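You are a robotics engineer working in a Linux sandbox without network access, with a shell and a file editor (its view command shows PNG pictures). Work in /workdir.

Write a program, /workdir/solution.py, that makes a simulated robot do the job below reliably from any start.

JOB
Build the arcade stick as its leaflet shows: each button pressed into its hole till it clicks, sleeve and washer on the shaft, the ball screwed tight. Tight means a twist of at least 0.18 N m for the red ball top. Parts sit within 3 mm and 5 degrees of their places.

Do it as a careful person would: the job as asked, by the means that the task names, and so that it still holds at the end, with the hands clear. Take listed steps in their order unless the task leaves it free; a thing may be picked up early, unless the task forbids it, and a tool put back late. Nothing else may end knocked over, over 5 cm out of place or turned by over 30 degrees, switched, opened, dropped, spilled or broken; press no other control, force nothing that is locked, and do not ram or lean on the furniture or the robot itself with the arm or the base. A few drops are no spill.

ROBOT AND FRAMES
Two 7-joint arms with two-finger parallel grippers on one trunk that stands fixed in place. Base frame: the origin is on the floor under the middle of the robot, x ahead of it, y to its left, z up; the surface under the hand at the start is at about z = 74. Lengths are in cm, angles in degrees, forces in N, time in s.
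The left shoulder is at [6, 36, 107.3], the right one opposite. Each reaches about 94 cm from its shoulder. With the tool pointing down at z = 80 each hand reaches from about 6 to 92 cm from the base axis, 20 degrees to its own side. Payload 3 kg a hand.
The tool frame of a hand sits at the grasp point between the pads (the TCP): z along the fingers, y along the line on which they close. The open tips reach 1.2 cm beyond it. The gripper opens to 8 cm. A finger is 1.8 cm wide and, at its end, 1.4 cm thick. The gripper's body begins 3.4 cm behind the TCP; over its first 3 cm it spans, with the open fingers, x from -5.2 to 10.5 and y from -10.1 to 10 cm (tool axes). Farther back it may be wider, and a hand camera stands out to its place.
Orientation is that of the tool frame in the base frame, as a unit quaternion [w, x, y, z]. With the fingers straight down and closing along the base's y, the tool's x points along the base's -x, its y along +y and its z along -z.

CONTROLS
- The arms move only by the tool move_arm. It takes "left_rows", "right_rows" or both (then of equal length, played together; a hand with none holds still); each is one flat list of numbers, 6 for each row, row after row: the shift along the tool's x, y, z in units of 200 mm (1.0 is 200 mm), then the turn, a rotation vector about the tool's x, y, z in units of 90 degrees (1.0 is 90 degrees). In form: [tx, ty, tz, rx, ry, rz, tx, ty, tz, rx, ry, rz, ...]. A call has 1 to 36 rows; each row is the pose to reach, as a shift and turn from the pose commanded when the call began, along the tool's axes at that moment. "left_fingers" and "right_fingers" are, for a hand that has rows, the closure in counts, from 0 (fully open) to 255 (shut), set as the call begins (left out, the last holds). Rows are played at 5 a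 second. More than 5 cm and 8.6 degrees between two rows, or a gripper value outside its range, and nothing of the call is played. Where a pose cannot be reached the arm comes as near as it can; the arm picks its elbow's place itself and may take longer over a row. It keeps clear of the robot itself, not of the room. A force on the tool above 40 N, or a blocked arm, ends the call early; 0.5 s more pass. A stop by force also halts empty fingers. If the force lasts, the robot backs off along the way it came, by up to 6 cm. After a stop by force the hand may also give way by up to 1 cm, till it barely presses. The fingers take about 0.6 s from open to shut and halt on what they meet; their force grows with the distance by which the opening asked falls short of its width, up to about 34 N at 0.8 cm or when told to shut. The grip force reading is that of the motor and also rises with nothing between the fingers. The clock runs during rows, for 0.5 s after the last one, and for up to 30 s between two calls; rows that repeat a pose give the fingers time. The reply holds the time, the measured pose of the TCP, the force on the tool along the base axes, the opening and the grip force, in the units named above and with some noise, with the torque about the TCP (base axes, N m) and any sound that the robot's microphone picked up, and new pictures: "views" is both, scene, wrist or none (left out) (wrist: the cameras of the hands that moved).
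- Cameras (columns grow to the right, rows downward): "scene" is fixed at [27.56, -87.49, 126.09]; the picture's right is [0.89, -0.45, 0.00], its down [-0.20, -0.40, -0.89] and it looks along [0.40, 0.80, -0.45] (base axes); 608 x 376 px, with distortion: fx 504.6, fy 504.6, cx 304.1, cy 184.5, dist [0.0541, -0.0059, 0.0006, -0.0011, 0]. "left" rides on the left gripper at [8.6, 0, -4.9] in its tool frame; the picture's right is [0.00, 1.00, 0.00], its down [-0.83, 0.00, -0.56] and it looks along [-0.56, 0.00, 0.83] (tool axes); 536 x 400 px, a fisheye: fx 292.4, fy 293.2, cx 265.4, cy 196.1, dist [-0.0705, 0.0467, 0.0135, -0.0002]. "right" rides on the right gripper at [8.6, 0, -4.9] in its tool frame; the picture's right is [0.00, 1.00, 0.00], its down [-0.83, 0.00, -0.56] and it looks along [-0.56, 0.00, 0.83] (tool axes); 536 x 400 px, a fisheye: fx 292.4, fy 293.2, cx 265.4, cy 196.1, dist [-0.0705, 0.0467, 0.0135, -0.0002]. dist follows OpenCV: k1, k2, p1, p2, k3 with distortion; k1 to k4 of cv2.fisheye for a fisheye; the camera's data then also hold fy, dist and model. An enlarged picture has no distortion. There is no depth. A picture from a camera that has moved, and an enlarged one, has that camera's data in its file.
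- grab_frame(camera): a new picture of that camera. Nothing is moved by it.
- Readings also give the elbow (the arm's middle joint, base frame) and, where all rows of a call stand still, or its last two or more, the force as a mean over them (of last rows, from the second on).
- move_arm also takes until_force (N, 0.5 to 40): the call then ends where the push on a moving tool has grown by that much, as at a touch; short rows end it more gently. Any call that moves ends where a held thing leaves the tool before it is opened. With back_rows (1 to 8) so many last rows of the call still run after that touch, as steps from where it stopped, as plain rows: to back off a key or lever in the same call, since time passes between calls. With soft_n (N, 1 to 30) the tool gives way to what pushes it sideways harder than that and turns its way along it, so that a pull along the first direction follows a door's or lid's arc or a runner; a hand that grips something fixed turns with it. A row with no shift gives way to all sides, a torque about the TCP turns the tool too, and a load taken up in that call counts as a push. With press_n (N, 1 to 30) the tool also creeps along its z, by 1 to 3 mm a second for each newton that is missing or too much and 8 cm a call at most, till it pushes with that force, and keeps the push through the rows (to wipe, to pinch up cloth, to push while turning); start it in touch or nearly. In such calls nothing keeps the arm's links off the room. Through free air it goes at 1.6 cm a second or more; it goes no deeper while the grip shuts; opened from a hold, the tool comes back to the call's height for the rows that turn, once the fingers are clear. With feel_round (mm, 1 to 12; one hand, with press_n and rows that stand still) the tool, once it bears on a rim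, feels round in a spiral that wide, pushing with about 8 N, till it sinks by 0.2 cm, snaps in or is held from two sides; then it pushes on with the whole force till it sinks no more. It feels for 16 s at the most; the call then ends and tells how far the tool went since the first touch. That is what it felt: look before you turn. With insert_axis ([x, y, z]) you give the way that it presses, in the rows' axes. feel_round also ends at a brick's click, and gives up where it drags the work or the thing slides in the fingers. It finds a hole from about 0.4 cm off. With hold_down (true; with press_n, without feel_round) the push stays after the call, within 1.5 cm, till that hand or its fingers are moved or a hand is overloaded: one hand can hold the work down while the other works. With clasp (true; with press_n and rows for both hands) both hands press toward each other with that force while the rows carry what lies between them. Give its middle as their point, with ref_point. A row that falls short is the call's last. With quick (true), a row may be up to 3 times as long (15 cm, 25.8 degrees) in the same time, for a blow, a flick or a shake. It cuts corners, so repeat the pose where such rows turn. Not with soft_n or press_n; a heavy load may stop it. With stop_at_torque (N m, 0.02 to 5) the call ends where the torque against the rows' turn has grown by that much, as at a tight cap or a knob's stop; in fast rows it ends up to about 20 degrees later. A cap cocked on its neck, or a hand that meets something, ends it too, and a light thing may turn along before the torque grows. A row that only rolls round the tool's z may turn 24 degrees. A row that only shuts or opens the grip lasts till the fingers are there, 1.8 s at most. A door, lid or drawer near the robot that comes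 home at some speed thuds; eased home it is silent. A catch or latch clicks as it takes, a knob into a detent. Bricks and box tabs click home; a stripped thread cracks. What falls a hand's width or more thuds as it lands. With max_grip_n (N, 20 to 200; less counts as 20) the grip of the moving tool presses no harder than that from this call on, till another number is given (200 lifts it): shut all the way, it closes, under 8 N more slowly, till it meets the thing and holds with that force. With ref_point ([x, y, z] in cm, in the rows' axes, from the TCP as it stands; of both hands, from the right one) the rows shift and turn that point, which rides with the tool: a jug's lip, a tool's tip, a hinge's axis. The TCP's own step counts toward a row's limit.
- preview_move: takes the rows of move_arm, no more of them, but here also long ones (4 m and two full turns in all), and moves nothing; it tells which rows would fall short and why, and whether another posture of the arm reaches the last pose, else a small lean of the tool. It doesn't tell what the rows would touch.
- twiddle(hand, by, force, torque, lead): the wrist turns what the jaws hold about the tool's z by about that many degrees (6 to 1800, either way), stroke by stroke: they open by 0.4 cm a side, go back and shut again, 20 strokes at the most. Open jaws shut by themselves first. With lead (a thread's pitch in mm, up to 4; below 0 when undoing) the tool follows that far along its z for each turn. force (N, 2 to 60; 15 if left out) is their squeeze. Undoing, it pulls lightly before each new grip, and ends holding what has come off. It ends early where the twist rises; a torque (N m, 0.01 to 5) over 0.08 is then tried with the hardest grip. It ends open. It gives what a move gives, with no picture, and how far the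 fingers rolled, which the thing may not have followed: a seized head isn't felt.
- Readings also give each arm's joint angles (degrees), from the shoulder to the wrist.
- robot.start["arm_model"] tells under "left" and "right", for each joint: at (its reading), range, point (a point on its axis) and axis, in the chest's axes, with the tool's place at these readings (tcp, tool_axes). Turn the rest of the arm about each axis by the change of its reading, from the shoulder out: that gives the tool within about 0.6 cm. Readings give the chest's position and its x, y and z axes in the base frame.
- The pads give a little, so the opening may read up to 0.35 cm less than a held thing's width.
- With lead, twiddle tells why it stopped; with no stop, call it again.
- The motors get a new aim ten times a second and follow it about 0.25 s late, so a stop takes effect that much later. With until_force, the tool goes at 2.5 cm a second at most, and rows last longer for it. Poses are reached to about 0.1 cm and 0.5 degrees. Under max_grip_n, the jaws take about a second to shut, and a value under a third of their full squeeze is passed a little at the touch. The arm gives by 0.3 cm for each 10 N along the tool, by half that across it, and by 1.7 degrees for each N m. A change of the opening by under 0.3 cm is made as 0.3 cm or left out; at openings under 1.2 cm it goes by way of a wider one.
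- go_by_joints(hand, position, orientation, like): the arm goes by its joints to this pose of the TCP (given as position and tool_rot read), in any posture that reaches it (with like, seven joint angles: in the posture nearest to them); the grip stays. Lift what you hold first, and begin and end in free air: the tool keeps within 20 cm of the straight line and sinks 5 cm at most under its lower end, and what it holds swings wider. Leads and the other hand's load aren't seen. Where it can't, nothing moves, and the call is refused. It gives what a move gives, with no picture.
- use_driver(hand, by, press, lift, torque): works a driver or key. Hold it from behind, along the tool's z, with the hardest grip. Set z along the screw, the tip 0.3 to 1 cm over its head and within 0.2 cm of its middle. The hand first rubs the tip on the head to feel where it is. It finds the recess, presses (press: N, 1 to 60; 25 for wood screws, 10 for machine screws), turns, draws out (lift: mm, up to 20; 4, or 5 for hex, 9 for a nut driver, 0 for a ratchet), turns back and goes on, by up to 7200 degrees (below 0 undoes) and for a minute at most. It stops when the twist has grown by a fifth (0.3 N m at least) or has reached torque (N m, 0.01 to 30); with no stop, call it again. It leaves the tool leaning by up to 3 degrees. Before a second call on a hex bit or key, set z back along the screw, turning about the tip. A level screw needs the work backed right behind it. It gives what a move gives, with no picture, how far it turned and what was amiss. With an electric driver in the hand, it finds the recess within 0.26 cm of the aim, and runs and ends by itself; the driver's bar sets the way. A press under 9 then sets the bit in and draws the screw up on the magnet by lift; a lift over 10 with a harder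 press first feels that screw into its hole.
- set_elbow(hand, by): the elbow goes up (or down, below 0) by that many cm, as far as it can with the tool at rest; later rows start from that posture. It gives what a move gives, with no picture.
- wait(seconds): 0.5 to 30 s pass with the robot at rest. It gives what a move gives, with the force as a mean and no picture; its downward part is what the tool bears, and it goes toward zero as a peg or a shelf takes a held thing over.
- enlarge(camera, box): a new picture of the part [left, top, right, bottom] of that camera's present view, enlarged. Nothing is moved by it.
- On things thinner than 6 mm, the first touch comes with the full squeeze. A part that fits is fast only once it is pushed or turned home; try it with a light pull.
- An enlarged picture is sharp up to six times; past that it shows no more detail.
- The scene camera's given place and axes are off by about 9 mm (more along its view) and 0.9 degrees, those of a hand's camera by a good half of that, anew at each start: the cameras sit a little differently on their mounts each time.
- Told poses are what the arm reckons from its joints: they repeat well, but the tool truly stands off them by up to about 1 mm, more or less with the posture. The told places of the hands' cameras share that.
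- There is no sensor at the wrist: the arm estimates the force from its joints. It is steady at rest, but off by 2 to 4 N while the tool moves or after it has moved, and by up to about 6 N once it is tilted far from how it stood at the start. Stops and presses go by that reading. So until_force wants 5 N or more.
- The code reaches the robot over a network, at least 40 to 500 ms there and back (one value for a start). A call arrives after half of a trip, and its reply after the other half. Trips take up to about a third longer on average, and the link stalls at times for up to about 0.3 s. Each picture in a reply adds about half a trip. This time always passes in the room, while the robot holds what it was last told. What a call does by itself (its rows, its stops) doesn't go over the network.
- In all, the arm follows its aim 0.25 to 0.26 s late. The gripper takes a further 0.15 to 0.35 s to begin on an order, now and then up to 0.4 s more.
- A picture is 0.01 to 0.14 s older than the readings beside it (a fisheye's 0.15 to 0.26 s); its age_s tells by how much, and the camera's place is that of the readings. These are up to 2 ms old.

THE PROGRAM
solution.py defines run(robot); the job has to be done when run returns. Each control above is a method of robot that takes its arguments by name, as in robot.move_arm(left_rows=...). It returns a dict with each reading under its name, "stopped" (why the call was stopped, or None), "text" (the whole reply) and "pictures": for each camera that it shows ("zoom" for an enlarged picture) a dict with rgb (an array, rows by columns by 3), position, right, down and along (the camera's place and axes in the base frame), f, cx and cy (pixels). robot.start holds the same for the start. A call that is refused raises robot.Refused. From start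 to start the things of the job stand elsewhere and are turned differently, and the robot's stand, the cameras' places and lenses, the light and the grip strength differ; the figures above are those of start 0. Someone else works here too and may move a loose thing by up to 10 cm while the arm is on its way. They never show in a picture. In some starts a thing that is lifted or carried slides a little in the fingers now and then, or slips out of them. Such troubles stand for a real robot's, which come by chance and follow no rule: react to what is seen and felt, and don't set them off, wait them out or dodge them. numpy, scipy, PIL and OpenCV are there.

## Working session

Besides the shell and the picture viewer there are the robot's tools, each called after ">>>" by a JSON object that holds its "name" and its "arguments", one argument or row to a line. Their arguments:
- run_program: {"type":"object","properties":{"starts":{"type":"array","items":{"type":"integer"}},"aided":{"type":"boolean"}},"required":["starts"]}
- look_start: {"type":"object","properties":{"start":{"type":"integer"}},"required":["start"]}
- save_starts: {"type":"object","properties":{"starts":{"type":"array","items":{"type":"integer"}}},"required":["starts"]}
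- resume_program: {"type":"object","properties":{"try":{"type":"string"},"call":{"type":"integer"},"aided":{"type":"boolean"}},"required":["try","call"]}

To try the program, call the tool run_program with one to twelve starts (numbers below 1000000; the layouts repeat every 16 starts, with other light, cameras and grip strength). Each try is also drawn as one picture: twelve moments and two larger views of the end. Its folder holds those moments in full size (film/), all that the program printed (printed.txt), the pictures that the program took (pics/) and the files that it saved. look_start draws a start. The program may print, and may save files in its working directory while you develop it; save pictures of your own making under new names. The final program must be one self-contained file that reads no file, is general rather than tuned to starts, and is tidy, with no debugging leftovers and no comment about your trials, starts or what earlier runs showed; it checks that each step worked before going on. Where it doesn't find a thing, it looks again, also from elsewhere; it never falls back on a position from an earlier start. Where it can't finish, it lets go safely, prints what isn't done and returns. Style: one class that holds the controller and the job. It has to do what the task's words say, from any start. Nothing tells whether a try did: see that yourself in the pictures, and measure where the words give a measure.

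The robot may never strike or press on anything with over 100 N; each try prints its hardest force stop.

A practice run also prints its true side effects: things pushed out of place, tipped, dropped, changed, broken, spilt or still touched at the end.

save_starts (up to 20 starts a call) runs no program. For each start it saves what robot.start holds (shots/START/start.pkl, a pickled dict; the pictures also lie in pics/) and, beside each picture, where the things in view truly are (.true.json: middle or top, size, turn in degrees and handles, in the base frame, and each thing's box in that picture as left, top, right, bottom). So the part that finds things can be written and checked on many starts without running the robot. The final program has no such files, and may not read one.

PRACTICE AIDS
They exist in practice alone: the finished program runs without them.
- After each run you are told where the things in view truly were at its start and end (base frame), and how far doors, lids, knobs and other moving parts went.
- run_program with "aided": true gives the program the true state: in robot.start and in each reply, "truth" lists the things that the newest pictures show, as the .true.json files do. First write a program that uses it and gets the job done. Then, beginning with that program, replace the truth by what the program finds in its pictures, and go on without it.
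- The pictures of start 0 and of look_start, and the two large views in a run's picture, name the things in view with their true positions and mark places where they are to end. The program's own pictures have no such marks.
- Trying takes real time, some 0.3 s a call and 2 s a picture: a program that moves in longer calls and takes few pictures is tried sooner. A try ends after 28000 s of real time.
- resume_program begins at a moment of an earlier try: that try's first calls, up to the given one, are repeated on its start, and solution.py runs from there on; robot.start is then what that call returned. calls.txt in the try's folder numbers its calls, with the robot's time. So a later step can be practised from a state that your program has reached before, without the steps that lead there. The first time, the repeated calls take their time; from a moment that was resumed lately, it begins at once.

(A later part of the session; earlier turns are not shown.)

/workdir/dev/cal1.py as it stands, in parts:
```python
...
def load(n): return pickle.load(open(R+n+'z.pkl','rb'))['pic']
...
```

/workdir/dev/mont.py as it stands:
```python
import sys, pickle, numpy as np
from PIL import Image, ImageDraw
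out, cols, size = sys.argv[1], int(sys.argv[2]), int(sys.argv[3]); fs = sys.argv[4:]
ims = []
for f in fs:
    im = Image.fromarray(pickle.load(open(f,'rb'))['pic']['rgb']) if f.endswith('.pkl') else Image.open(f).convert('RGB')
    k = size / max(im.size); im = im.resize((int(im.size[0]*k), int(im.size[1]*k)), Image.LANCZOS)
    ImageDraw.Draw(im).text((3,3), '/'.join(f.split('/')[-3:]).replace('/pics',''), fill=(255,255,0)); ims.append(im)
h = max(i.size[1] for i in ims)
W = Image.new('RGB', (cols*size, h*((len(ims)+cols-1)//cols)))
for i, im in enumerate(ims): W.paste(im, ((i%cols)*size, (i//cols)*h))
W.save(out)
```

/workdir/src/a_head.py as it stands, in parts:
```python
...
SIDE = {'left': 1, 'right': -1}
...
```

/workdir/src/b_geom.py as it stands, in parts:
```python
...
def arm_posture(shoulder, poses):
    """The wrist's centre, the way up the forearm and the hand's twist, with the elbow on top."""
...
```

>>> {"name": "run_program", "arguments": {
  "starts": [18,35,44,57,61,74],
  "aided": true
}}

```text
start 18: the program ran to its end; ended at 155 s after 102 calls; force stops 0; side effects: none; picture: runs/012_start18/film.png
truly, at the start (base frame, cm): shaft sleeve middle [56.8, 9.6, 76.6], turned 95.0 degrees; red dust washer middle [66.5, 19.0, 76.5], turned -90.0 degrees; red arcade button middle [83.7, -34.3, 75.3], turned -89.0 degrees; yellow arcade button middle [68.2, -31.9, 76.5], turned -39.0 degrees; green arcade button middle [73.3, -45.1, 75.3], turned -38.0 degrees; blue arcade button middle [81.1, -40.9, 75.3], turned -164.0 degrees; orange arcade button middle [63.8, -46.4, 75.3], turned -9.0 degrees; purple arcade button middle [48.9, -39.4, 75.3], turned 127.0 degrees; white arcade button middle [50.1, 23.6, 75.3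], turned -8.0 degrees; black arcade button middle [70.2, 13.3, 76.5], turned -117.0 degrees; red ball top middle [76.6, 26.8, 75.7], turned 121.0 degrees; arcade stick case middle [67.0, -9.0, 79.5], turned -90.0 degrees; arcade stick board middle [67.0, -9.0, 75.4], turned -90.0 degrees
truly, at the end (base frame, cm): shaft sleeve middle [56.8, 9.6, 76.6], turned 95.0 degrees; red dust washer middle [66.5, 19.0, 76.5], turned -90.0 degrees; red arcade button middle [83.7, -34.3, 75.3], turned -89.0 degrees; yellow arcade button middle [68.2, -31.9, 76.5], turned -39.0 degrees; green arcade button middle [73.3, -45.1, 75.3], turned -38.0 degrees; blue arcade button middle [81.1, -40.9, 75.3], turned -164.0 degrees; orange arcade button middle [63.8, -46.4, 75.3], turned -9.0 degrees; purple arcade button middle [48.9, -39.4, 75.3], turned 127.0 degrees; white arcade button middle [50.1, 23.6, 75.3], turned -8.0 degrees; black arcade button middle [70.2, 13.3, 76.5], turned -117.0 degrees; red ball top middle [76.6, 26.8, 75.7], turned 121.0 degrees; arcade stick case middle [67.0, -9.0, 79.5], turned -90.0 degrees; arcade stick board middle [67.0, -9.0, 75.4], turned -90.0 degrees
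case [66.75 -9.75 80.2   0.  ]
right 29.6 [66.92 -9.03 80.2  -0.14] [-0.18  0.03 -0.29  0.1   0.71  0.16] [139.38 154.14 164.39] 3.826738315
34.9 [ 79.17 -15.65  93.74 120.21  25.1   -0.17]
39.0 [ 54.56 -33.46  93.77  99.9   24.93   0.03]
42.8 [ 74.52 -39.59  93.77  99.9   24.93   0.03]
left 71.0 [66.97 -9.05 80.2   0.07] [ 0.17 -0.16  0.31 -0.41  0.44 -0.01] [143.01 154.5  163.28] 4.829180826
77.2 [  78.51   -1.66   93.9  -159.85   25.13   -0.11]
81.4 [  53.89   16.02   93.86 -140.14   24.85   -0.08]
85.1 [  73.75   21.91   93.91 -140.13   24.95   -0.04]
red ball top 0 89.4 [  77.53   28.25   83.16 -120.13  -15.25    0.24]
red ball top 0 95.3 [ 74.88  26.86  83.1   -0.03 -14.82   0.24]
red ball top 0 100.9 [ 76.61  26.17  81.68 100.22  15.09  -0.04]
white arcade button 180 104.8 [50.17 23.83 82.8  59.85 -0.1  -0.06]
white arcade button 180 108.3 [51.73 26.62 82.21 60.19 24.89 -0.12]
red dust washer 0 111.8 [66.51 19.19 84.1  59.84  0.    0.  ]
black arcade button 0 115.2 [70.29 13.55 84.09 40.24  0.04 -0.11]
black arcade button 0 118.7 [72.85 15.46 83.34 39.56 24.95  0.26]
shaft sleeve 0 122.2 [56.93  9.72 84.26 40.24  0.    0.  ]
yellow arcade button 0 131.3 [ 68.16 -31.69  83.9   99.98   0.24   0.1 ]
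red arcade button 0 136.2 [ 82.06 -34.92  82.55  19.83 -14.85   0.21]
purple arcade button 180 140.6 [ 48.3  -39.64  81.14  20.08  14.86  -0.17]
purple arcade button 180 143.7 [ 52.08 -38.23  82.01  19.97  25.1    0.08]
blue arcade button 0 147.8 [ 81.43 -40.87  82.78  20.04   0.11   0.02]
green arcade button 0 150.9 [ 73.51 -45.02  82.84  20.04   0.11   0.02]
orange arcade button 0 154.3 [ 64.06 -46.31  82.75  20.04   0.11   0.02]
cpu 6.502981826

start 35: the program ran to its end; ended at 154 s after 108 calls; force stops 0; side effects: none; picture: runs/012_start35/film.png
truly, at the start (base frame, cm): shaft sleeve middle [66.1, 40.4, 74.6], turned -180.0 degrees; red dust washer middle [71.5, 34.0, 76.5], turned -90.0 degrees; red arcade button middle [57.6, -19.9, 75.3], turned -46.0 degrees; yellow arcade button middle [85.3, 6.5, 75.3], turned 102.0 degrees; green arcade button middle [85.4, -9.8, 75.3], turned -23.0 degrees; blue arcade button middle [65.1, -30.2, 75.6], turned -3.0 degrees; orange arcade button middle [70.3, -16.8, 76.5], turned -5.0 degrees; purple arcade button middle [58.9, -26.2, 75.3], turned 158.0 degrees; white arcade button middle [81.6, 43.7, 75.3], turned -140.0 degrees; black arcade button middle [68.3, 43.4, 75.3], turned -143.0 degrees; red ball top middle [53.3, 27.5, 75.7], turned -91.0 degrees; arcade stick case middle [72.0, 6.0, 79.5], turned -90.0 degrees; arcade stick board middle [72.0, 6.0, 75.4], turned -90.0 degrees
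truly, at the end (base frame, cm): shaft sleeve middle [66.1, 40.4, 74.6], turned -180.0 degrees; red dust washer middle [71.5, 34.0, 76.5], turned -90.0 degrees; red arcade button middle [57.6, -19.9, 75.3], turned -46.0 degrees; yellow arcade button middle [85.3, 6.5, 75.3], turned 102.0 degrees; green arcade button middle [85.4, -9.8, 75.3], turned -23.0 degrees; blue arcade button middle [65.1, -30.2, 75.6], turned -3.0 degrees; orange arcade button middle [70.3, -16.8, 76.5], turned -5.0 degrees; purple arcade button middle [58.9, -26.2, 75.3], turned 158.0 degrees; white arcade button middle [81.6, 43.7, 75.3], turned -140.0 degrees; black arcade button middle [68.3, 43.4, 75.3], turned -143.0 degrees; red ball top middle [53.3, 27.5, 75.7], turned -91.0 degrees; arcade stick case middle [72.0, 6.0, 79.5], turned -90.0 degrees; arcade stick board middle [72.0, 6.0, 75.4], turned -90.0 degrees
case [71.75  6.25 80.2   0.  ]
right 29.6 [72.    6.03 80.2   0.02] [ 0.36  0.02 -1.12  0.12 -0.17  0.02] [134.16 132.53 133.57] 4.397354459
36.9 [ 83.6   -1.96  93.79 180.15  24.82   0.15]
40.8 [ 58.63 -19.95  93.77 180.15  24.82   0.15]
44.2 [ 78.53 -26.02  93.84 179.95  25.07  -0.25]
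left 70.5 [72.05  6.06 80.2  -0.27] [ 0.09 -0.17 -0.68 -0.07  0.09 -0.09] [127.78 132.66 136.01] 5.414127819
75.9 [  83.83   12.98   93.97 -140.14   24.85   -0.08]
79.7 [  58.9    31.15   93.79 -140.11   24.91    0.07]
83.1 [  78.98   37.2    93.99 -140.12   25.06    0.  ]
white arcade button 0 86.8 [  81.42   43.64   83.   -139.76    0.32    0.12]
white arcade button 0 90.0 [  78.86   41.51   82.17 -139.82   24.78    0.21]
black arcade button 0 93.3 [  68.15   43.33   83.08 -140.27   -0.03   -0.25]
black arcade button 0 96.5 [  65.64   41.29   82.14 -139.87   24.85   -0.02]
shaft sleeve 90 99.8 [  65.84   40.32   82.28 -140.12    0.43    0.16]
shaft sleeve 90 103.0 [  63.47   38.2    81.56 -139.77   24.63   -0.08]
red dust washer 0 106.3 [  71.26   33.97   84.12 -139.87    0.19   -0.18]
red ball top 103 109.5 [  54.1    29.12   83.23 -120.23  -15.      0.26]
red ball top 103 115.2 [51.09 27.43 81.35 -0.    0.11  0.  ]
red ball top 103 120.3 [ 53.55  26.89  81.76 100.1   14.9    0.26]
   preview: left hand would fall short: row 14, 15, 16, 17, 18, 19, 20, 21 (row 14: joint 7 at its end (1 is at the shoulder); short by 0.7 cm and 125.0 degrees; another posture of the arm reaches the last pose)
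   preview: left hand would fall short: row 14, 15, 16, 17, 18, 19, 20, 21, 22 (row 14: joint 7 at its end (1 is at the shoulder); short by 0.8 cm and 131.0 degrees; another posture of the arm reaches the last po
   preview: left hand would fall short: row 15, 16, 17, 18, 19, 20, 21, 22, 23 (row 15: joint 7 at its end (1 is at the shoulder); short by 0.7 cm and 126.0 degrees; another posture of the arm reaches the last po
yellow arcade button 0 128.0 [ 84.33   7.89  85.21 -59.92 -30.25   0.19]
green arcade button 0 138.2 [ 85.21  -9.94  81.18 180.03  24.82   0.12]
orange arcade button 0 141.4 [ 70.15 -16.8   83.97 180.11   0.11   0.  ]
red arcade button 0 144.5 [ 57.41 -19.87  82.8  179.66   0.11  -0.  ]
purple arcade button 0 147.5 [ 58.77 -26.11  82.86 160.3    0.11  -0.02]
blue arcade button 83 150.3 [ 64.97 -30.3   83.07 159.96  -0.09   0.13]
blue arcade button 83 153.6 [ 61.96 -29.02  82.36 159.86  24.9   -0.44]
cpu 7.443944369

start 44: the program ran to its end; ended at 148 s after 105 calls; force stops 0; side effects: none; picture: runs/012_start44/film.png
truly, at the start (base frame, cm): shaft sleeve middle [81.4, 34.8, 75.4], turned 80.0 degrees; red dust washer middle [66.5, 29.0, 76.5], turned -90.0 degrees; red arcade button middle [59.2, -31.5, 76.5], turned 104.0 degrees; yellow arcade button middle [65.5, -24.5, 76.5], turned -95.0 degrees; green arcade button middle [70.5, -34.6, 75.3], turned -74.0 degrees; blue arcade button middle [76.1, -33.7, 75.7], turned 119.0 degrees; orange arcade button middle [54.0, -24.5, 75.3], turned -57.0 degrees; purple arcade button middle [81.5, -20.4, 75.6], turned -118.0 degrees; white arcade button middle [69.4, 38.3, 75.3], turned 174.0 degrees; black arcade button middle [57.2, 29.0, 76.5], turned -59.0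 degrees; red ball top middle [50.6, 27.3, 75.7], turned 23.0 degrees; arcade stick case middle [67.0, 1.0, 79.5], turned -90.0 degrees; arcade stick board middle [67.0, 1.0, 75.4], turned -90.0 degrees
truly, at the end (base frame, cm): shaft sleeve middle [81.4, 34.8, 75.4], turned 80.0 degrees; red dust washer middle [66.5, 29.0, 76.5], turned -90.0 degrees; red arcade button middle [59.2, -31.5, 76.5], turned 104.0 degrees; yellow arcade button middle [65.5, -24.5, 76.5], turned -95.0 degrees; green arcade button middle [70.5, -34.6, 75.3], turned -74.0 degrees; blue arcade button middle [76.1, -33.7, 75.7], turned 119.0 degrees; orange arcade button middle [54.0, -24.5, 75.3], turned -57.0 degrees; purple arcade button middle [81.5, -20.4, 75.6], turned -118.0 degrees; white arcade button middle [69.4, 38.3, 75.3], turned 174.0 degrees; black arcade button middle [57.2, 29.0, 76.5], turned -59.0 degrees; red ball top middle [50.6, 27.3, 75.7], turned 23.0 degrees; arcade stick case middle [67.0, 1.0, 79.5], turned -90.0 degrees; arcade stick board middle [67.0, 1.0, 75.4], turned -90.0 degrees; arcade stick leaflet middle [94.6, 0.9, 87.3], turned -89.0 degrees
case [66.25  1.75 80.2   0.  ]
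right 27.9 [67.02  1.1  80.2   0.09] [ 0.21 -0.36 -1.17 -0.32 -0.47 -0.06] [128.59 137.2  151.92] 4.387534905
33.5 [ 78.89  -5.88  93.72 140.18  24.78   0.24]
37.2 [ 54.42 -23.59  93.66 120.13  25.14  -0.09]
40.6 [ 74.26 -29.65  93.75 120.13  25.14  -0.09]
left 66.9 [67.01  1.16 80.2   0.08] [-0.09  0.25 -0.58 -0.14 -0.1   0.15] [114.9  118.83 128.13] 5.451948701
72.2 [  78.76    8.21   93.94 -139.76   25.05    0.45]
76.0 [  54.18   25.82   93.97 -120.36   25.18   -0.49]
79.4 [  74.16   31.83   93.89 -119.87   25.04    0.08]
white arcade button 0 83.0 [  69.25   38.02   82.96 -119.84   -0.1    -0.06]
white arcade button 0 86.2 [  67.65   35.25   82.05 -119.82   24.68    0.28]
shaft sleeve 0 89.4 [  81.4    34.57   83.1  -100.23    0.34    0.13]
red dust washer 0 92.6 [  66.37   28.76   84.2  -100.14   -0.16    0.01]
black arcade button 0 95.5 [  57.2    28.67   84.16 -100.14   -0.16    0.01]
black arcade button 0 98.8 [ 56.56  25.55  83.3  -99.94  25.23  -0.23]
red ball top 0 102.3 [  51.44   28.81   83.14 -120.13  -15.15    0.29]
red ball top 0 108.0 [50.91 27.29 83.38  0.34 -0.    0.46]
red ball top 0 113.0 [50.67 26.68 81.74 99.91 15.24  0.1 ]
purple arcade button 83 122.5 [ 82.34 -20.3   85.36   0.44 -15.06   0.17]
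purple arcade button 83 129.3 [ 78.34 -19.2   82.33 159.74  24.79   0.15]
yellow arcade button 0 132.7 [ 65.29 -24.42  83.99 160.19   0.49   0.15]
orange arcade button 0 135.7 [ 53.8  -24.4   82.82 159.72  -0.34   0.06]
red arcade button 0 138.4 [ 59.01 -31.39  84.01 160.3    0.05  -0.36]
blue arcade button 20 141.6 [ 75.9  -33.61  83.26 159.85   0.06   0.34]
blue arcade button 20 144.8 [ 73.01 -32.49  82.41 159.91  25.2   -0.13]
green arcade button 0 148.0 [ 70.27 -34.48  82.79 159.85  -0.02  -0.11]
cpu 7.252542209

start 57: the program ran to its end; ended at 154 s after 105 calls; force stops 0; side effects: none; picture: runs/012_start57/film.png
truly, at the start (base frame, cm): shaft sleeve middle [67.8, 28.3, 76.6], turned -120.0 degrees; red dust washer middle [66.5, 24.0, 76.5], turned -90.0 degrees; red arcade button middle [53.3, -32.3, 75.6], turned 97.0 degrees; yellow arcade button middle [61.6, -38.6, 75.3], turned 58.0 degrees; green arcade button middle [67.9, -41.2, 75.3], turned 134.0 degrees; blue arcade button middle [58.0, -23.4, 76.5], turned -17.0 degrees; orange arcade button middle [75.5, -23.8, 76.5], turned 109.0 degrees; purple arcade button middle [74.9, -42.8, 75.3], turned 50.0 degrees; white arcade button middle [71.3, 15.0, 76.5], turned -39.0 degrees; black arcade button middle [73.2, 33.5, 75.3], turned 39.0 degrees; red ball top middle [60.3, 32.1, 75.7], turned 146.0 degrees; arcade stick case middle [67.0, -4.0, 79.5], turned -90.0 degrees; arcade stick board middle [67.0, -4.0, 75.4], turned -90.0 degrees; arcade stick leaflet middle [93.6, -6.5, 87.3], turned -86.0 degrees
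truly, at the end (base frame, cm): shaft sleeve middle [67.8, 28.3, 76.6], turned -120.0 degrees; red dust washer middle [66.5, 24.0, 76.5], turned -90.0 degrees; red arcade button middle [53.3, -32.3, 75.6], turned 97.0 degrees; yellow arcade button middle [61.6, -38.6, 75.3], turned 58.0 degrees; green arcade button middle [67.9, -41.2, 75.3], turned 134.0 degrees; blue arcade button middle [58.0, -23.4, 76.5], turned -17.0 degrees; orange arcade button middle [75.5, -23.8, 76.5], turned 109.0 degrees; purple arcade button middle [74.9, -42.8, 75.3], turned 50.0 degrees; white arcade button middle [71.3, 15.0, 76.5], turned -39.0 degrees; black arcade button middle [73.2, 33.5, 75.3], turned 39.0 degrees; red ball top middle [60.3, 32.1, 75.7], turned 146.0 degrees; arcade stick case middle [67.0, -4.0, 79.5], turned -90.0 degrees; arcade stick board middle [67.0, -4.0, 75.4], turned -90.0 degrees; arcade stick leaflet middle [93.6, -6.5, 87.3], turned -86.0 degrees
case [66.75 -3.25 80.2   0.  ]
right 29.6 [67.05 -3.96 80.2  -0.15] [-0.44  0.13  0.42  0.16 -0.3   0.24] [161.31 155.92 158.36] 3.878015605
34.7 [ 79.32 -10.64  93.83 120.02  25.17   0.15]
38.8 [ 54.27 -28.7   93.76 119.98  25.21  -0.02]
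42.5 [ 74.24 -34.6   93.78 119.87  24.76  -0.33]
left 70.1 [66.95 -3.94 80.2   0.05] [ 0.29  0.35 -0.59 -0.05 -0.09 -0.12] [140.34 144.5  151.25] 5.040335333
76.0 [  78.69    3.09   93.85 -139.94   24.72   -0.34]
80.1 [  54.05   20.7    93.87 -119.96   24.86    0.37]
83.8 [  74.05   26.79   93.87 -120.01   25.26   -0.09]
black arcade button 180 87.7 [  73.02   33.31   82.99 -120.      0.06   -0.1 ]
black arcade button 180 91.4 [  70.46   31.31   82.2  -140.09   24.77    0.15]
red ball top 0 95.3 [  61.11   33.6    83.15 -119.97  -14.76   -0.17]
red ball top 0 101.2 [ 58.56  32.05  83.23   0.27 -15.17  -0.27]
red ball top 0 106.7 [60.5  31.54 81.76 99.89 14.77 -0.11]
shaft sleeve 0 110.5 [67.99 28.49 84.2  60.16  0.26  0.02]
red dust washer 0 113.4 [66.7  24.18 84.2  59.75 -0.26 -0.01]
white arcade button 0 116.7 [71.46 15.21 84.17 60.41  0.3   0.17]
white arcade button 0 120.2 [73.11 18.   83.48 59.64 24.9  -0.24]
blue arcade button 0 129.0 [ 57.97 -23.28  84.   120.15  -0.1    0.06]
orange arcade button 0 132.5 [ 75.45 -23.69  84.11 119.59   0.06   0.1 ]
red arcade button 83 136.4 [ 53.24 -32.2   83.08 120.1   -0.1    0.06]
red arcade button 83 140.0 [ 52.77 -28.99  82.39  99.91  25.53  -0.33]
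yellow arcade button 0 143.5 [ 61.6  -38.47  82.68 100.23  -0.23  -0.1 ]
green arcade button 0 146.6 [ 67.91 -41.03  82.81  99.66  -0.16  -0.01]
purple arcade button 180 149.7 [ 74.93 -42.56  82.86 100.14   0.15   0.18]
purple arcade button 180 153.2 [ 74.29 -39.5   82.07  99.9   24.65   0.09]
cpu 6.748013522

start 61: the program ran to its end; ended at 144 s after 102 calls; force stops 0; side effects: none; picture: runs/012_start61/film.png
truly, at the start (base frame, cm): shaft sleeve middle [86.0, 40.4, 74.6], turned -83.0 degrees; red dust washer middle [71.5, 39.0, 76.5], turned -90.0 degrees; red arcade button middle [80.0, -7.6, 76.5], turned -133.0 degrees; yellow arcade button middle [57.7, -23.0, 75.3], turned 122.0 degrees; green arcade button middle [67.8, -24.3, 75.3], turned 63.0 degrees; blue arcade button middle [76.2, -26.8, 75.3], turned 67.0 degrees; orange arcade button middle [55.2, 13.6, 75.3], turned 43.0 degrees; purple arcade button middle [65.3, -9.6, 76.5], turned -144.0 degrees; white arcade button middle [68.4, 47.9, 75.3], turned 103.0 degrees; black arcade button middle [57.2, 32.3, 75.3], turned -83.0 degrees; red ball top middle [62.3, 38.0, 76.9], turned 37.0 degrees; arcade stick case middle [72.0, 11.0, 79.5], turned -90.0 degrees; arcade stick board middle [72.0, 11.0, 75.4], turned -90.0 degrees
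truly, at the end (base frame, cm): shaft sleeve middle [86.0, 40.4, 74.6], turned -83.0 degrees; red dust washer middle [71.5, 39.0, 76.5], turned -90.0 degrees; red arcade button middle [80.0, -7.6, 76.5], turned -133.0 degrees; yellow arcade button middle [57.7, -23.0, 75.3], turned 122.0 degrees; green arcade button middle [67.8, -24.3, 75.3], turned 63.0 degrees; blue arcade button middle [76.2, -26.8, 75.3], turned 67.0 degrees; orange arcade button middle [55.2, 13.6, 75.3], turned 43.0 degrees; purple arcade button middle [65.3, -9.6, 76.5], turned -144.0 degrees; white arcade button middle [68.4, 47.9, 75.3], turned 103.0 degrees; black arcade button middle [57.2, 32.3, 75.3], turned -83.0 degrees; red ball top middle [62.3, 38.0, 76.9], turned 37.0 degrees; arcade stick case middle [72.0, 11.0, 79.5], turned -90.0 degrees; arcade stick board middle [72.0, 11.0, 75.4], turned -90.0 degrees; arcade stick leaflet middle [97.6, 9.7, 87.3], turned -84.0 degrees
case [71.25 10.25 80.2   0.  ]
right 28.2 [72.06 11.07 80.2   0.2 ] [-0.05  0.06 -0.52  0.53  0.59 -0.97] [135.36 152.17 164.85] 4.342162739
34.1 [ 74.53   6.99  92.23 159.85  34.62  -0.01]
37.6 [ 58.82 -14.47  93.8  160.42  25.35   0.08]
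40.8 [ 78.76 -20.45  93.7  159.77  24.96  -0.23]
left 66.2 [71.91 10.98 80.2  -0.03] [ 0.14  0.56  0.54 -0.1   0.18  0.3 ] [ 94.37 102.41 106.88] 5.335144565
71.3 [  83.69   17.85   93.86 -140.01   24.7     0.02]
75.0 [  58.71   36.02   93.9  -140.31   24.93   -0.34]
78.2 [  78.7    41.96   93.89 -140.13   24.95   -0.04]
white arcade button 0 81.7 [  68.24   47.67   82.91 -139.76    0.43    0.16]
white arcade button 0 84.8 [  65.69   45.75   82.14 -139.85   25.06    0.06]
shaft sleeve 90 89.8 [ 86.76  39.63  84.42 -40.09 -14.77  -0.24]
shaft sleeve 90 95.4 [  82.73   39.29   81.37 -159.94   25.11   -0.02]
red dust washer 0 98.4 [  71.21   38.86   84.14 -160.08    0.05    0.36]
red ball top 0 101.9 [  63.19   39.48   84.39 -119.81  -14.77   -0.19]
red ball top 0 107.4 [ 60.56  38.01  84.37  -0.22 -15.06  -0.09]
red ball top 0 112.5 [ 62.38  37.46  82.82 100.09  14.83   0.17]
black arcade button 0 116.0 [57.4  32.54 82.96 60.1   0.02 -0.26]
black arcade button 0 119.3 [59.88 34.54 82.07 39.91 25.33 -0.02]
orange arcade button 0 122.6 [55.43 13.69 82.87 39.77 -0.33  0.25]
red arcade button 0 131.8 [ 79.91  -7.55  84.1  159.72   0.15   0.21]
purple arcade button 0 134.8 [ 65.09  -9.58  83.98 160.19   0.07  -0.25]
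yellow arcade button 0 137.9 [ 57.55 -22.88  82.86 160.3    0.02   0.11]
green arcade button 0 140.8 [ 67.58 -24.2   82.83 159.85   0.02   0.11]
blue arcade button 0 143.4 [ 76.03 -26.69  82.79 159.85   0.02   0.11]
cpu 7.087544263

start 74: the program ran to its end; ended at 137 s after 111 calls; force stops 0; side effects: none; picture: runs/012_start74/film.png
truly, at the start (base frame, cm): shaft sleeve middle [71.2, 23.9, 76.6], turned -154.0 degrees; red dust washer middle [66.5, 19.0, 76.5], turned -90.0 degrees; red arcade button middle [77.0, -44.2, 75.6], turned 148.0 degrees; yellow arcade button middle [80.3, -3.2, 75.3], turned -156.0 degrees; green arcade button middle [80.6, -21.3, 75.3], turned 74.0 degrees; blue arcade button middle [57.8, -43.5, 75.3], turned -145.0 degrees; orange arcade button middle [71.9, -44.4, 75.3], turned 84.0 degrees; purple arcade button middle [49.7, -32.9, 75.3], turned -104.0 degrees; white arcade button middle [80.0, 17.7, 75.3], turned 7.0 degrees; black arcade button middle [56.2, 21.3, 76.5], turned -9.0 degrees; red ball top middle [45.7, 9.7, 75.7], turned -99.0 degrees; arcade stick case middle [67.0, -9.0, 79.5], turned -90.0 degrees; arcade stick board middle [67.0, -9.0, 75.4], turned -90.0 degrees
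truly, at the end (base frame, cm): shaft sleeve middle [71.2, 23.9, 76.6], turned -154.0 degrees; red dust washer middle [66.5, 19.0, 76.5], turned -90.0 degrees; red arcade button middle [77.0, -44.2, 75.6], turned 148.0 degrees; yellow arcade button middle [80.3, -3.2, 75.3], turned -156.0 degrees; green arcade button middle [80.6, -21.3, 75.3], turned 74.0 degrees; blue arcade button middle [57.8, -43.5, 75.3], turned -145.0 degrees; orange arcade button middle [71.9, -44.4, 75.3], turned 84.0 degrees; purple arcade button middle [49.7, -32.9, 75.3], turned -104.0 degrees; white arcade button middle [80.0, 17.7, 75.3], turned 7.0 degrees; black arcade button middle [56.2, 21.3, 76.5], turned -9.0 degrees; red ball top middle [45.7, 9.7, 75.7], turned -99.0 degrees; arcade stick case middle [67.0, -9.0, 79.5], turned -90.0 degrees; arcade stick board middle [67.0, -9.0, 75.4], turned -90.0 degrees; arcade stick leaflet middle [95.2, -7.0, 87.3], turned -87.0 degrees
1  0.  ]
   preview: left hand would fall short: row 25, 26, 27, 28, 29, 30, 31, 32 (row 25: joint 2, 7 at its end (1 is at the shoulder); short by 0.2 cm and 45.0 degrees; another posture of the arm reaches the last pose
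   preview: left hand would fall short: row 25, 26, 27, 28, 29, 30, 31, 32 (row 25: joint 2, 7 at its end (1 is at the shoulder); short by 0.2 cm and 45.0 degrees; another posture of the arm reaches the last pose
   preview: left hand would fall short: row 25, 26, 27, 28, 29, 30, 31, 32 (row 25: joint 2, 7 at its end (1 is at the shoulder); short by 0.2 cm and 45.0 degrees; another posture of the arm reaches the last pose
   preview: left hand would fall short: row 25, 26, 27, 28, 29, 30, 31, 32 (row 25: joint 2, 7 at its end (1 is at the shoulder); short by 0.2 cm and 44.0 degrees; another posture of the arm reaches the last pose
   preview: left hand would fall short: row 25, 26, 27, 28, 29, 30, 31, 32 (row 25: joint 2, 7 at its end (1 is at the shoulder); short by 0.2 cm and 44.0 degrees; another posture of the arm reaches the last pose
   preview: left hand would fall short: row 25, 26, 27, 28, 29, 30, 31, 32 (row 25: joint 2, 7 at its end (1 is at the shoulder); short by 0.2 cm and 44.0 degrees; another posture of the arm reaches the last pose
   preview: left hand would fall short: row 25, 26, 27, 28, 29, 30, 31, 32 (row 25: joint 7 at its end (1 is at the shoulder); short by 0.0 cm and 45.0 degrees; another posture of the arm reaches the last pose)
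   preview: left hand would fall short: row 25, 26, 27, 28, 29, 30, 31, 32 (row 25: joint 7 at its end (1 is at the shoulder); short by 0.1 cm and 45.0 degrees; another posture of the arm reaches the last pose)
   preview: left hand would fall short: row 25, 26, 27, 28, 29, 30, 31, 32 (row 25: joint 7 at its end (1 is at the shoulder); short by 0.0 cm and 45.0 degrees; another posture of the arm reaches the last pose)
red ball top 80 108.5 [45.61  8.92 81.95 79.92 14.92 -0.09]
yellow arcade button 0 118.1 [ 80.09  -3.32  81.3  179.6   24.96  -0.21]
green arcade button 0 121.2 [ 80.35 -21.35  81.27 180.55  24.96   0.36]
purple arcade button 0 125.0 [ 48.75 -32.53  84.9  159.95 -14.9   -0.4 ]
blue arcade button 0 127.9 [ 57.69 -43.41  82.87 140.01   0.16   0.43]
red arcade button 83 131.1 [ 76.74 -44.17  83.1  139.87  -0.04  -0.11]
red arcade button 83 134.0 [ 74.52 -42.04  82.38 140.25  24.96   0.07]
orange arcade button 0 136.9 [ 71.73 -44.33  82.73 140.01  -0.23  -0.28]
cpu 7.389983458
```

```bash
cd /workdir; python3 dev/mont.py pics/m0.png 6 320 runs/011_start8/p*_z.pkl runs/011_start8/p00[0-5]*_w.pkl
```

```text
(no output)
```

View /workdir/pics/m0.png

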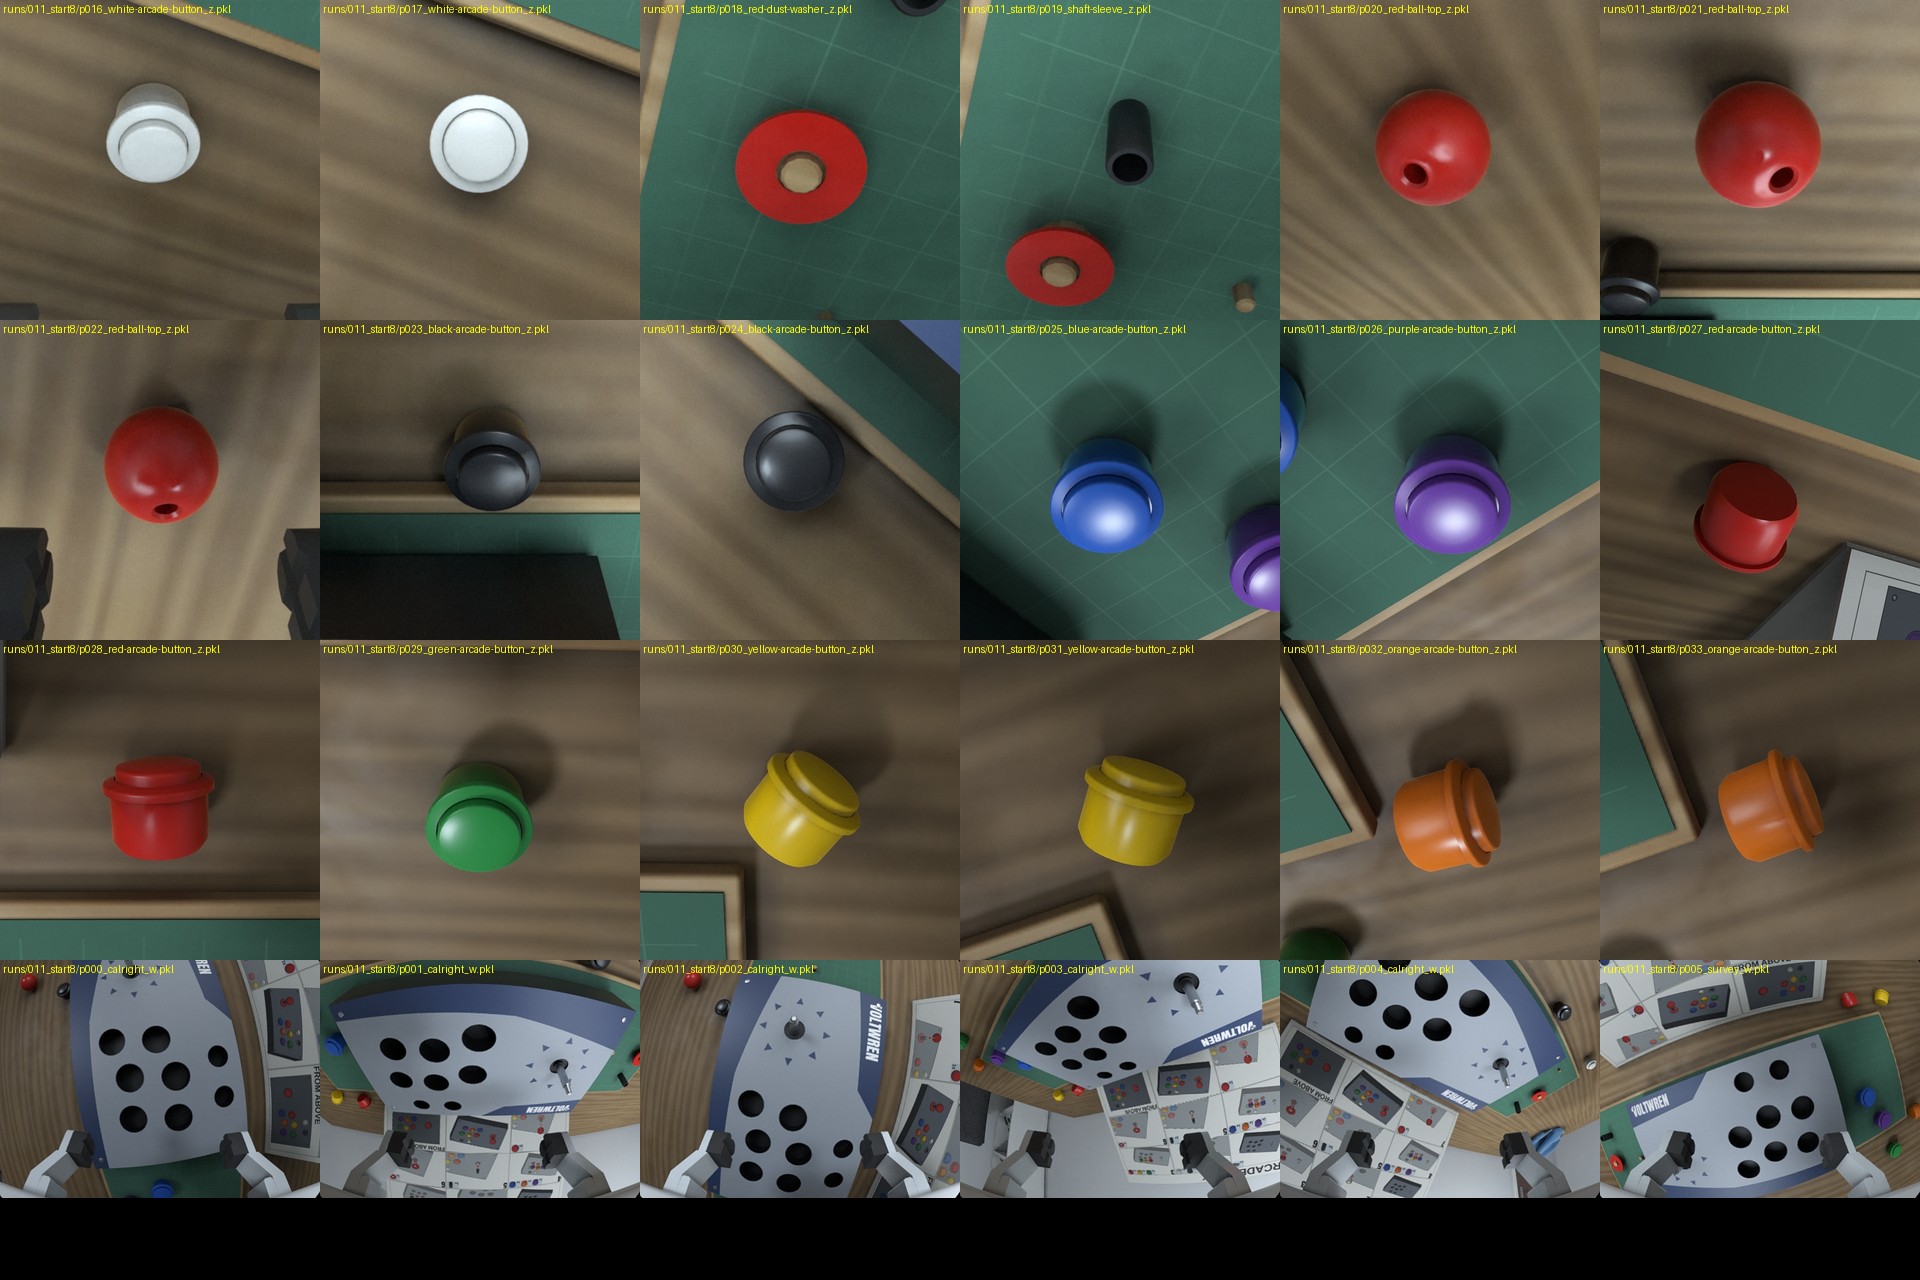

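```bash
cd /workdir && cat > dev/t_j.py <<'E'
import pickle,glob,sys
exec(''.join(open('src/%s.py'%n).read() for n in ('a_head','b_geom')))
np.set_printoptions(precision=0,suppress=True,linewidth=200)
for r in sys.argv[1:]:
  for f in sorted(glob.glob(r)):
    d=pickle.load(open(f,'rb')); h=d['hand']; S=np.array([6,36*SIDE[h],107.3])
    w,fa,t=arm_posture(S,d['pose'][None])
    print(f[-24:],h[0],d['pose'],np.array(d['now'][h+'_joint angles']),t*SIDE[h],np.array(d['now'][h+'_elbow']),round(np.linalg.norm(w-S)))
E
python3 dev/t_j.py 'runs/012_start35/p02[0-7]*' 'runs/012_start74/p0[12]*'; cut -c1-150 runs/012_start74/printed.txt | sed -n 10,32p
```

```text
/p020_shaft-sleeve_z.pkl l [  66.   40.   82. -140.    0.    0.] [ -22.   32.   17.  116.  -16.   34. -133.] [-144.] [ 29.  42. 130.] 51
/p021_shaft-sleeve_z.pkl l [  63.   38.   82. -140.   25.   -0.] [ 12.  28. -17. 128. -54.   9. -89.] [-100.] [ 28.  34. 132.] 45
22_red-dust-washer_z.pkl l [  71.   34.   84. -140.    0.   -0.] [ -12.   36.   15.  103.  -14.   42. -129.] [-138.] [ 31.  39. 128.] 57
/p023_red-ball-top_z.pkl l [  54.   29.   83. -120.  -15.    0.] [ -22.   19.   26.  136.    9.   34. -125.] [-132.] [ 24.  39. 135.] 42
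/p024_red-ball-top_z.pkl l [51. 27. 81. -0.  0.  0.] [ 20.  16.  -8. 145.   7.  20.   6.] [11.] [ 22.  31. 136.] 38
/p025_red-ball-top_z.pkl l [ 54.  27.  82. 100.  15.   0.] [ 24.  18. -12. 139.  47.  24.  69.] [81.] [ 23.  30. 135.] 39
llow-arcade-button_z.pkl l [ 84.   8.  85. -60. -30.   0.] [  0.  63.  26.  67.  -1.  33. -50.] [-64.] [ 38.  32. 115.] 68
reen-arcade-button_z.pkl r [ 85. -10.  81. 180.  25.   0.] [   4.   66.   23.   62.  -46.   35. -136.] [-150.] [ 38. -30. 113.] 68
art74/p010_calleft_w.pkl l [ 67. -11.  90.  80.  25.  -0.] [40. 47. -9. 77. 38. 52. 92.] [97.] [ 29.  19. 123.] 65
art74/p011_calleft_w.pkl l [ 65. -12.  91.  40.  -0.   0.] [ 48.  50. -14.  67.  12.  64.  74.] [79.] [ 27.  16. 122.] 67
art74/p012_calleft_w.pkl l [ 65.  -9.  91. -40.  -0.  -0.] [38. 44. -2. 76.  2. 60. -4.] [-3.] [ 28.  19. 124.] 66
tart74/p013_survey_w.pkl l [  79.   -1.   94. -160.   25.   -0.] [  27.   51.    5.   66.  -30.   51. -114.] [-117.] [ 32.  22. 121.] 68
tart74/p014_survey_w.pkl l [  54.   16.   94. -140.   25.    0.] [ 27.   4.  -1. 138. -42.  35. -80.] [-86.] [ 15.  31. 138.] 41
tart74/p015_survey_w.pkl l [  74.   22.   94. -140.   25.   -0.] [  18.   28.   -5.  104.  -30.   37. -103.] [-105.] [ 27.  30. 132.] 56
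/p016_shaft-sleeve_z.pkl l [  71.   24.   85. -140.    0.   -0.] [   3.   37.    9.  101.   -8.   43. -124.] [-129.] [ 31.  34. 128.] 57
lack-arcade-button_z.pkl l [  56.   21.   84. -140.   -0.    0.] [   4.   19.   12.  133.   -7.   29. -119.] [-124.] [ 24.  33. 135.] 44
lack-arcade-button_z.pkl l [  54.   19.   84. -140.   25.   -0.] [ 34.  17. -14. 138. -56.  22. -66.] [-74.] [ 21.  28. 135.] 40
19_red-dust-washer_z.pkl l [  66.   19.   84. -140.   -0.    0.] [   6.   32.   10.  110.   -8.   39. -119.] [-125.] [ 29.  32. 130.] 54
hite-arcade-button_z.pkl l [  80.   18.   83. -160.    0.   -0.] [   6.   57.   13.   67.  -13.   57. -140.] [-146.] [ 37.  31. 118.] 68
hite-arcade-button_z.pkl l [  77.   17.   82. -160.   25.   -0.] [  19.   45.   -4.   96.  -33.   23. -115.] [-118.] [ 33.  27. 124.] 59
/p022_red-ball-top_z.pkl l [  47.   12.   83. -120.  -15.    0.] [   4.   16.   24.  141.   20.   26. -111.] [-115.] [ 22.  32. 136.] 39
/p023_red-ball-top_z.pkl l [43. 10. 82. -0. -0.  0.] [ 55.  16. -17. 145.  14.  20.  25.] [35.] [ 17.  24. 136.] 37
/p024_red-ball-top_z.pkl l [46.  9. 82. 80. 15. -0.] [ 51.  18. -15. 140.  50.  23.  70.] [84.] [ 19.  24. 135.] 38
llow-arcade-button_z.pkl r [ 80.  -3.  81. 180.  25.  -0.] [  14.   60.   14.   72.  -42.   31. -128.] [-140.] [ 36. -26. 116.] 66
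reen-arcade-button_z.pkl r [ 80. -21.  81. 181.  25.   0.] [  -3.   51.   15.   90.  -44.   19. -138.] [-157.] [ 36. -35. 121.] 60
rple-arcade-button_z.pkl r [ 49. -33.  85. 160. -15.  -0.] [ -36.   13.   38.  142.   -3.   42. -155.] [-163.] [ 20. -40. 137.] 39
blue-arcade-button_z.pkl r [ 58. -43.  83. 140.   0.   0.] [ -32.   22.   22.  132.  -18.   28. -135.] [-147.] [ 24. -43. 134.] 44
_red-arcade-button_z.pkl r [ 77. -44.  83. 140.  -0.  -0.] [ -22.   48.   18.   86.  -18.   49. -137.] [-147.] [ 34. -44. 123.] 62
shaft sleeve 0 79.3 [  71.08   23.94   84.54 -139.76    0.04   -0.11]
black arcade button 0 82.2 [  56.21   21.33   84.37 -140.23   -0.25    0.03]
black arcade button 0 85.2 [  53.53   19.2    83.54 -139.88   25.1    -0.06]
red dust washer 0 88.1 [  66.45   18.97   84.45 -140.23   -0.12    0.32]
white arcade button 0 91.0 [  80.     17.75   83.08 -159.61    0.04   -0.23]
white arcade button 0 94.0 [  76.8    16.67   82.47 -160.26   25.02   -0.34]
red ball top 80 97.7 [  46.61   11.52   83.22 -120.12  -15.1     0.19]
red ball top 80 103.1 [43.39  9.63 81.56 -0.   -0.11  0.  ]
   preview: left hand would fall short: row 25, 26, 27, 28, 29, 30, 31, 32 (row 25: joint 2, 7 at its end (1 is at the shoulder); short by 0.2 cm and 
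   preview: left hand would fall short: row 25, 26, 27, 28, 29, 30, 31, 32 (row 25: joint 2, 7 at its end (1 is at the shoulder); short by 0.2 cm and 
   preview: left hand would fall short: row 25, 26, 27, 28, 29, 30, 31, 32 (row 25: joint 2, 7 at its end (1 is at the shoulder); short by 0.2 cm and 
   preview: left hand would fall short: row 25, 26, 27, 28, 29, 30, 31, 32 (row 25: joint 2, 7 at its end (1 is at the shoulder); short by 0.2 cm and 
   preview: left hand would fall short: row 25, 26, 27, 28, 29, 30, 31, 32 (row 25: joint 2, 7 at its end (1 is at the shoulder); short by 0.2 cm and 
   preview: left hand would fall short: row 25, 26, 27, 28, 29, 30, 31, 32 (row 25: joint 2, 7 at its end (1 is at the shoulder); short by 0.2 cm and 
   preview: left hand would fall short: row 25, 26, 27, 28, 29, 30, 31, 32 (row 25: joint 7 at its end (1 is at the shoulder); short by 0.0 cm and 45.
   preview: left hand would fall short: row 25, 26, 27, 28, 29, 30, 31, 32 (row 25: joint 7 at its end (1 is at the shoulder); short by 0.1 cm and 45.
   preview: left hand would fall short: row 25, 26, 27, 28, 29, 30, 31, 32 (row 25: joint 7 at its end (1 is at the shoulder); short by 0.0 cm and 45.
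red ball top 80 108.5 [45.61  8.92 81.95 79.92 14.92 -0.09]
yellow arcade button 0 118.1 [ 80.09  -3.32  81.3  179.6   24.96  -0.21]
green arcade button 0 121.2 [ 80.35 -21.35  81.27 180.55  24.96   0.36]
purple arcade button 0 125.0 [ 48.75 -32.53  84.9  159.95 -14.9   -0.4 ]
blue arcade button 0 127.9 [ 57.69 -43.41  82.87 140.01   0.16   0.43]
red arcade button 83 131.1 [ 76.74 -44.17  83.1  139.87  -0.04  -0.11]
```

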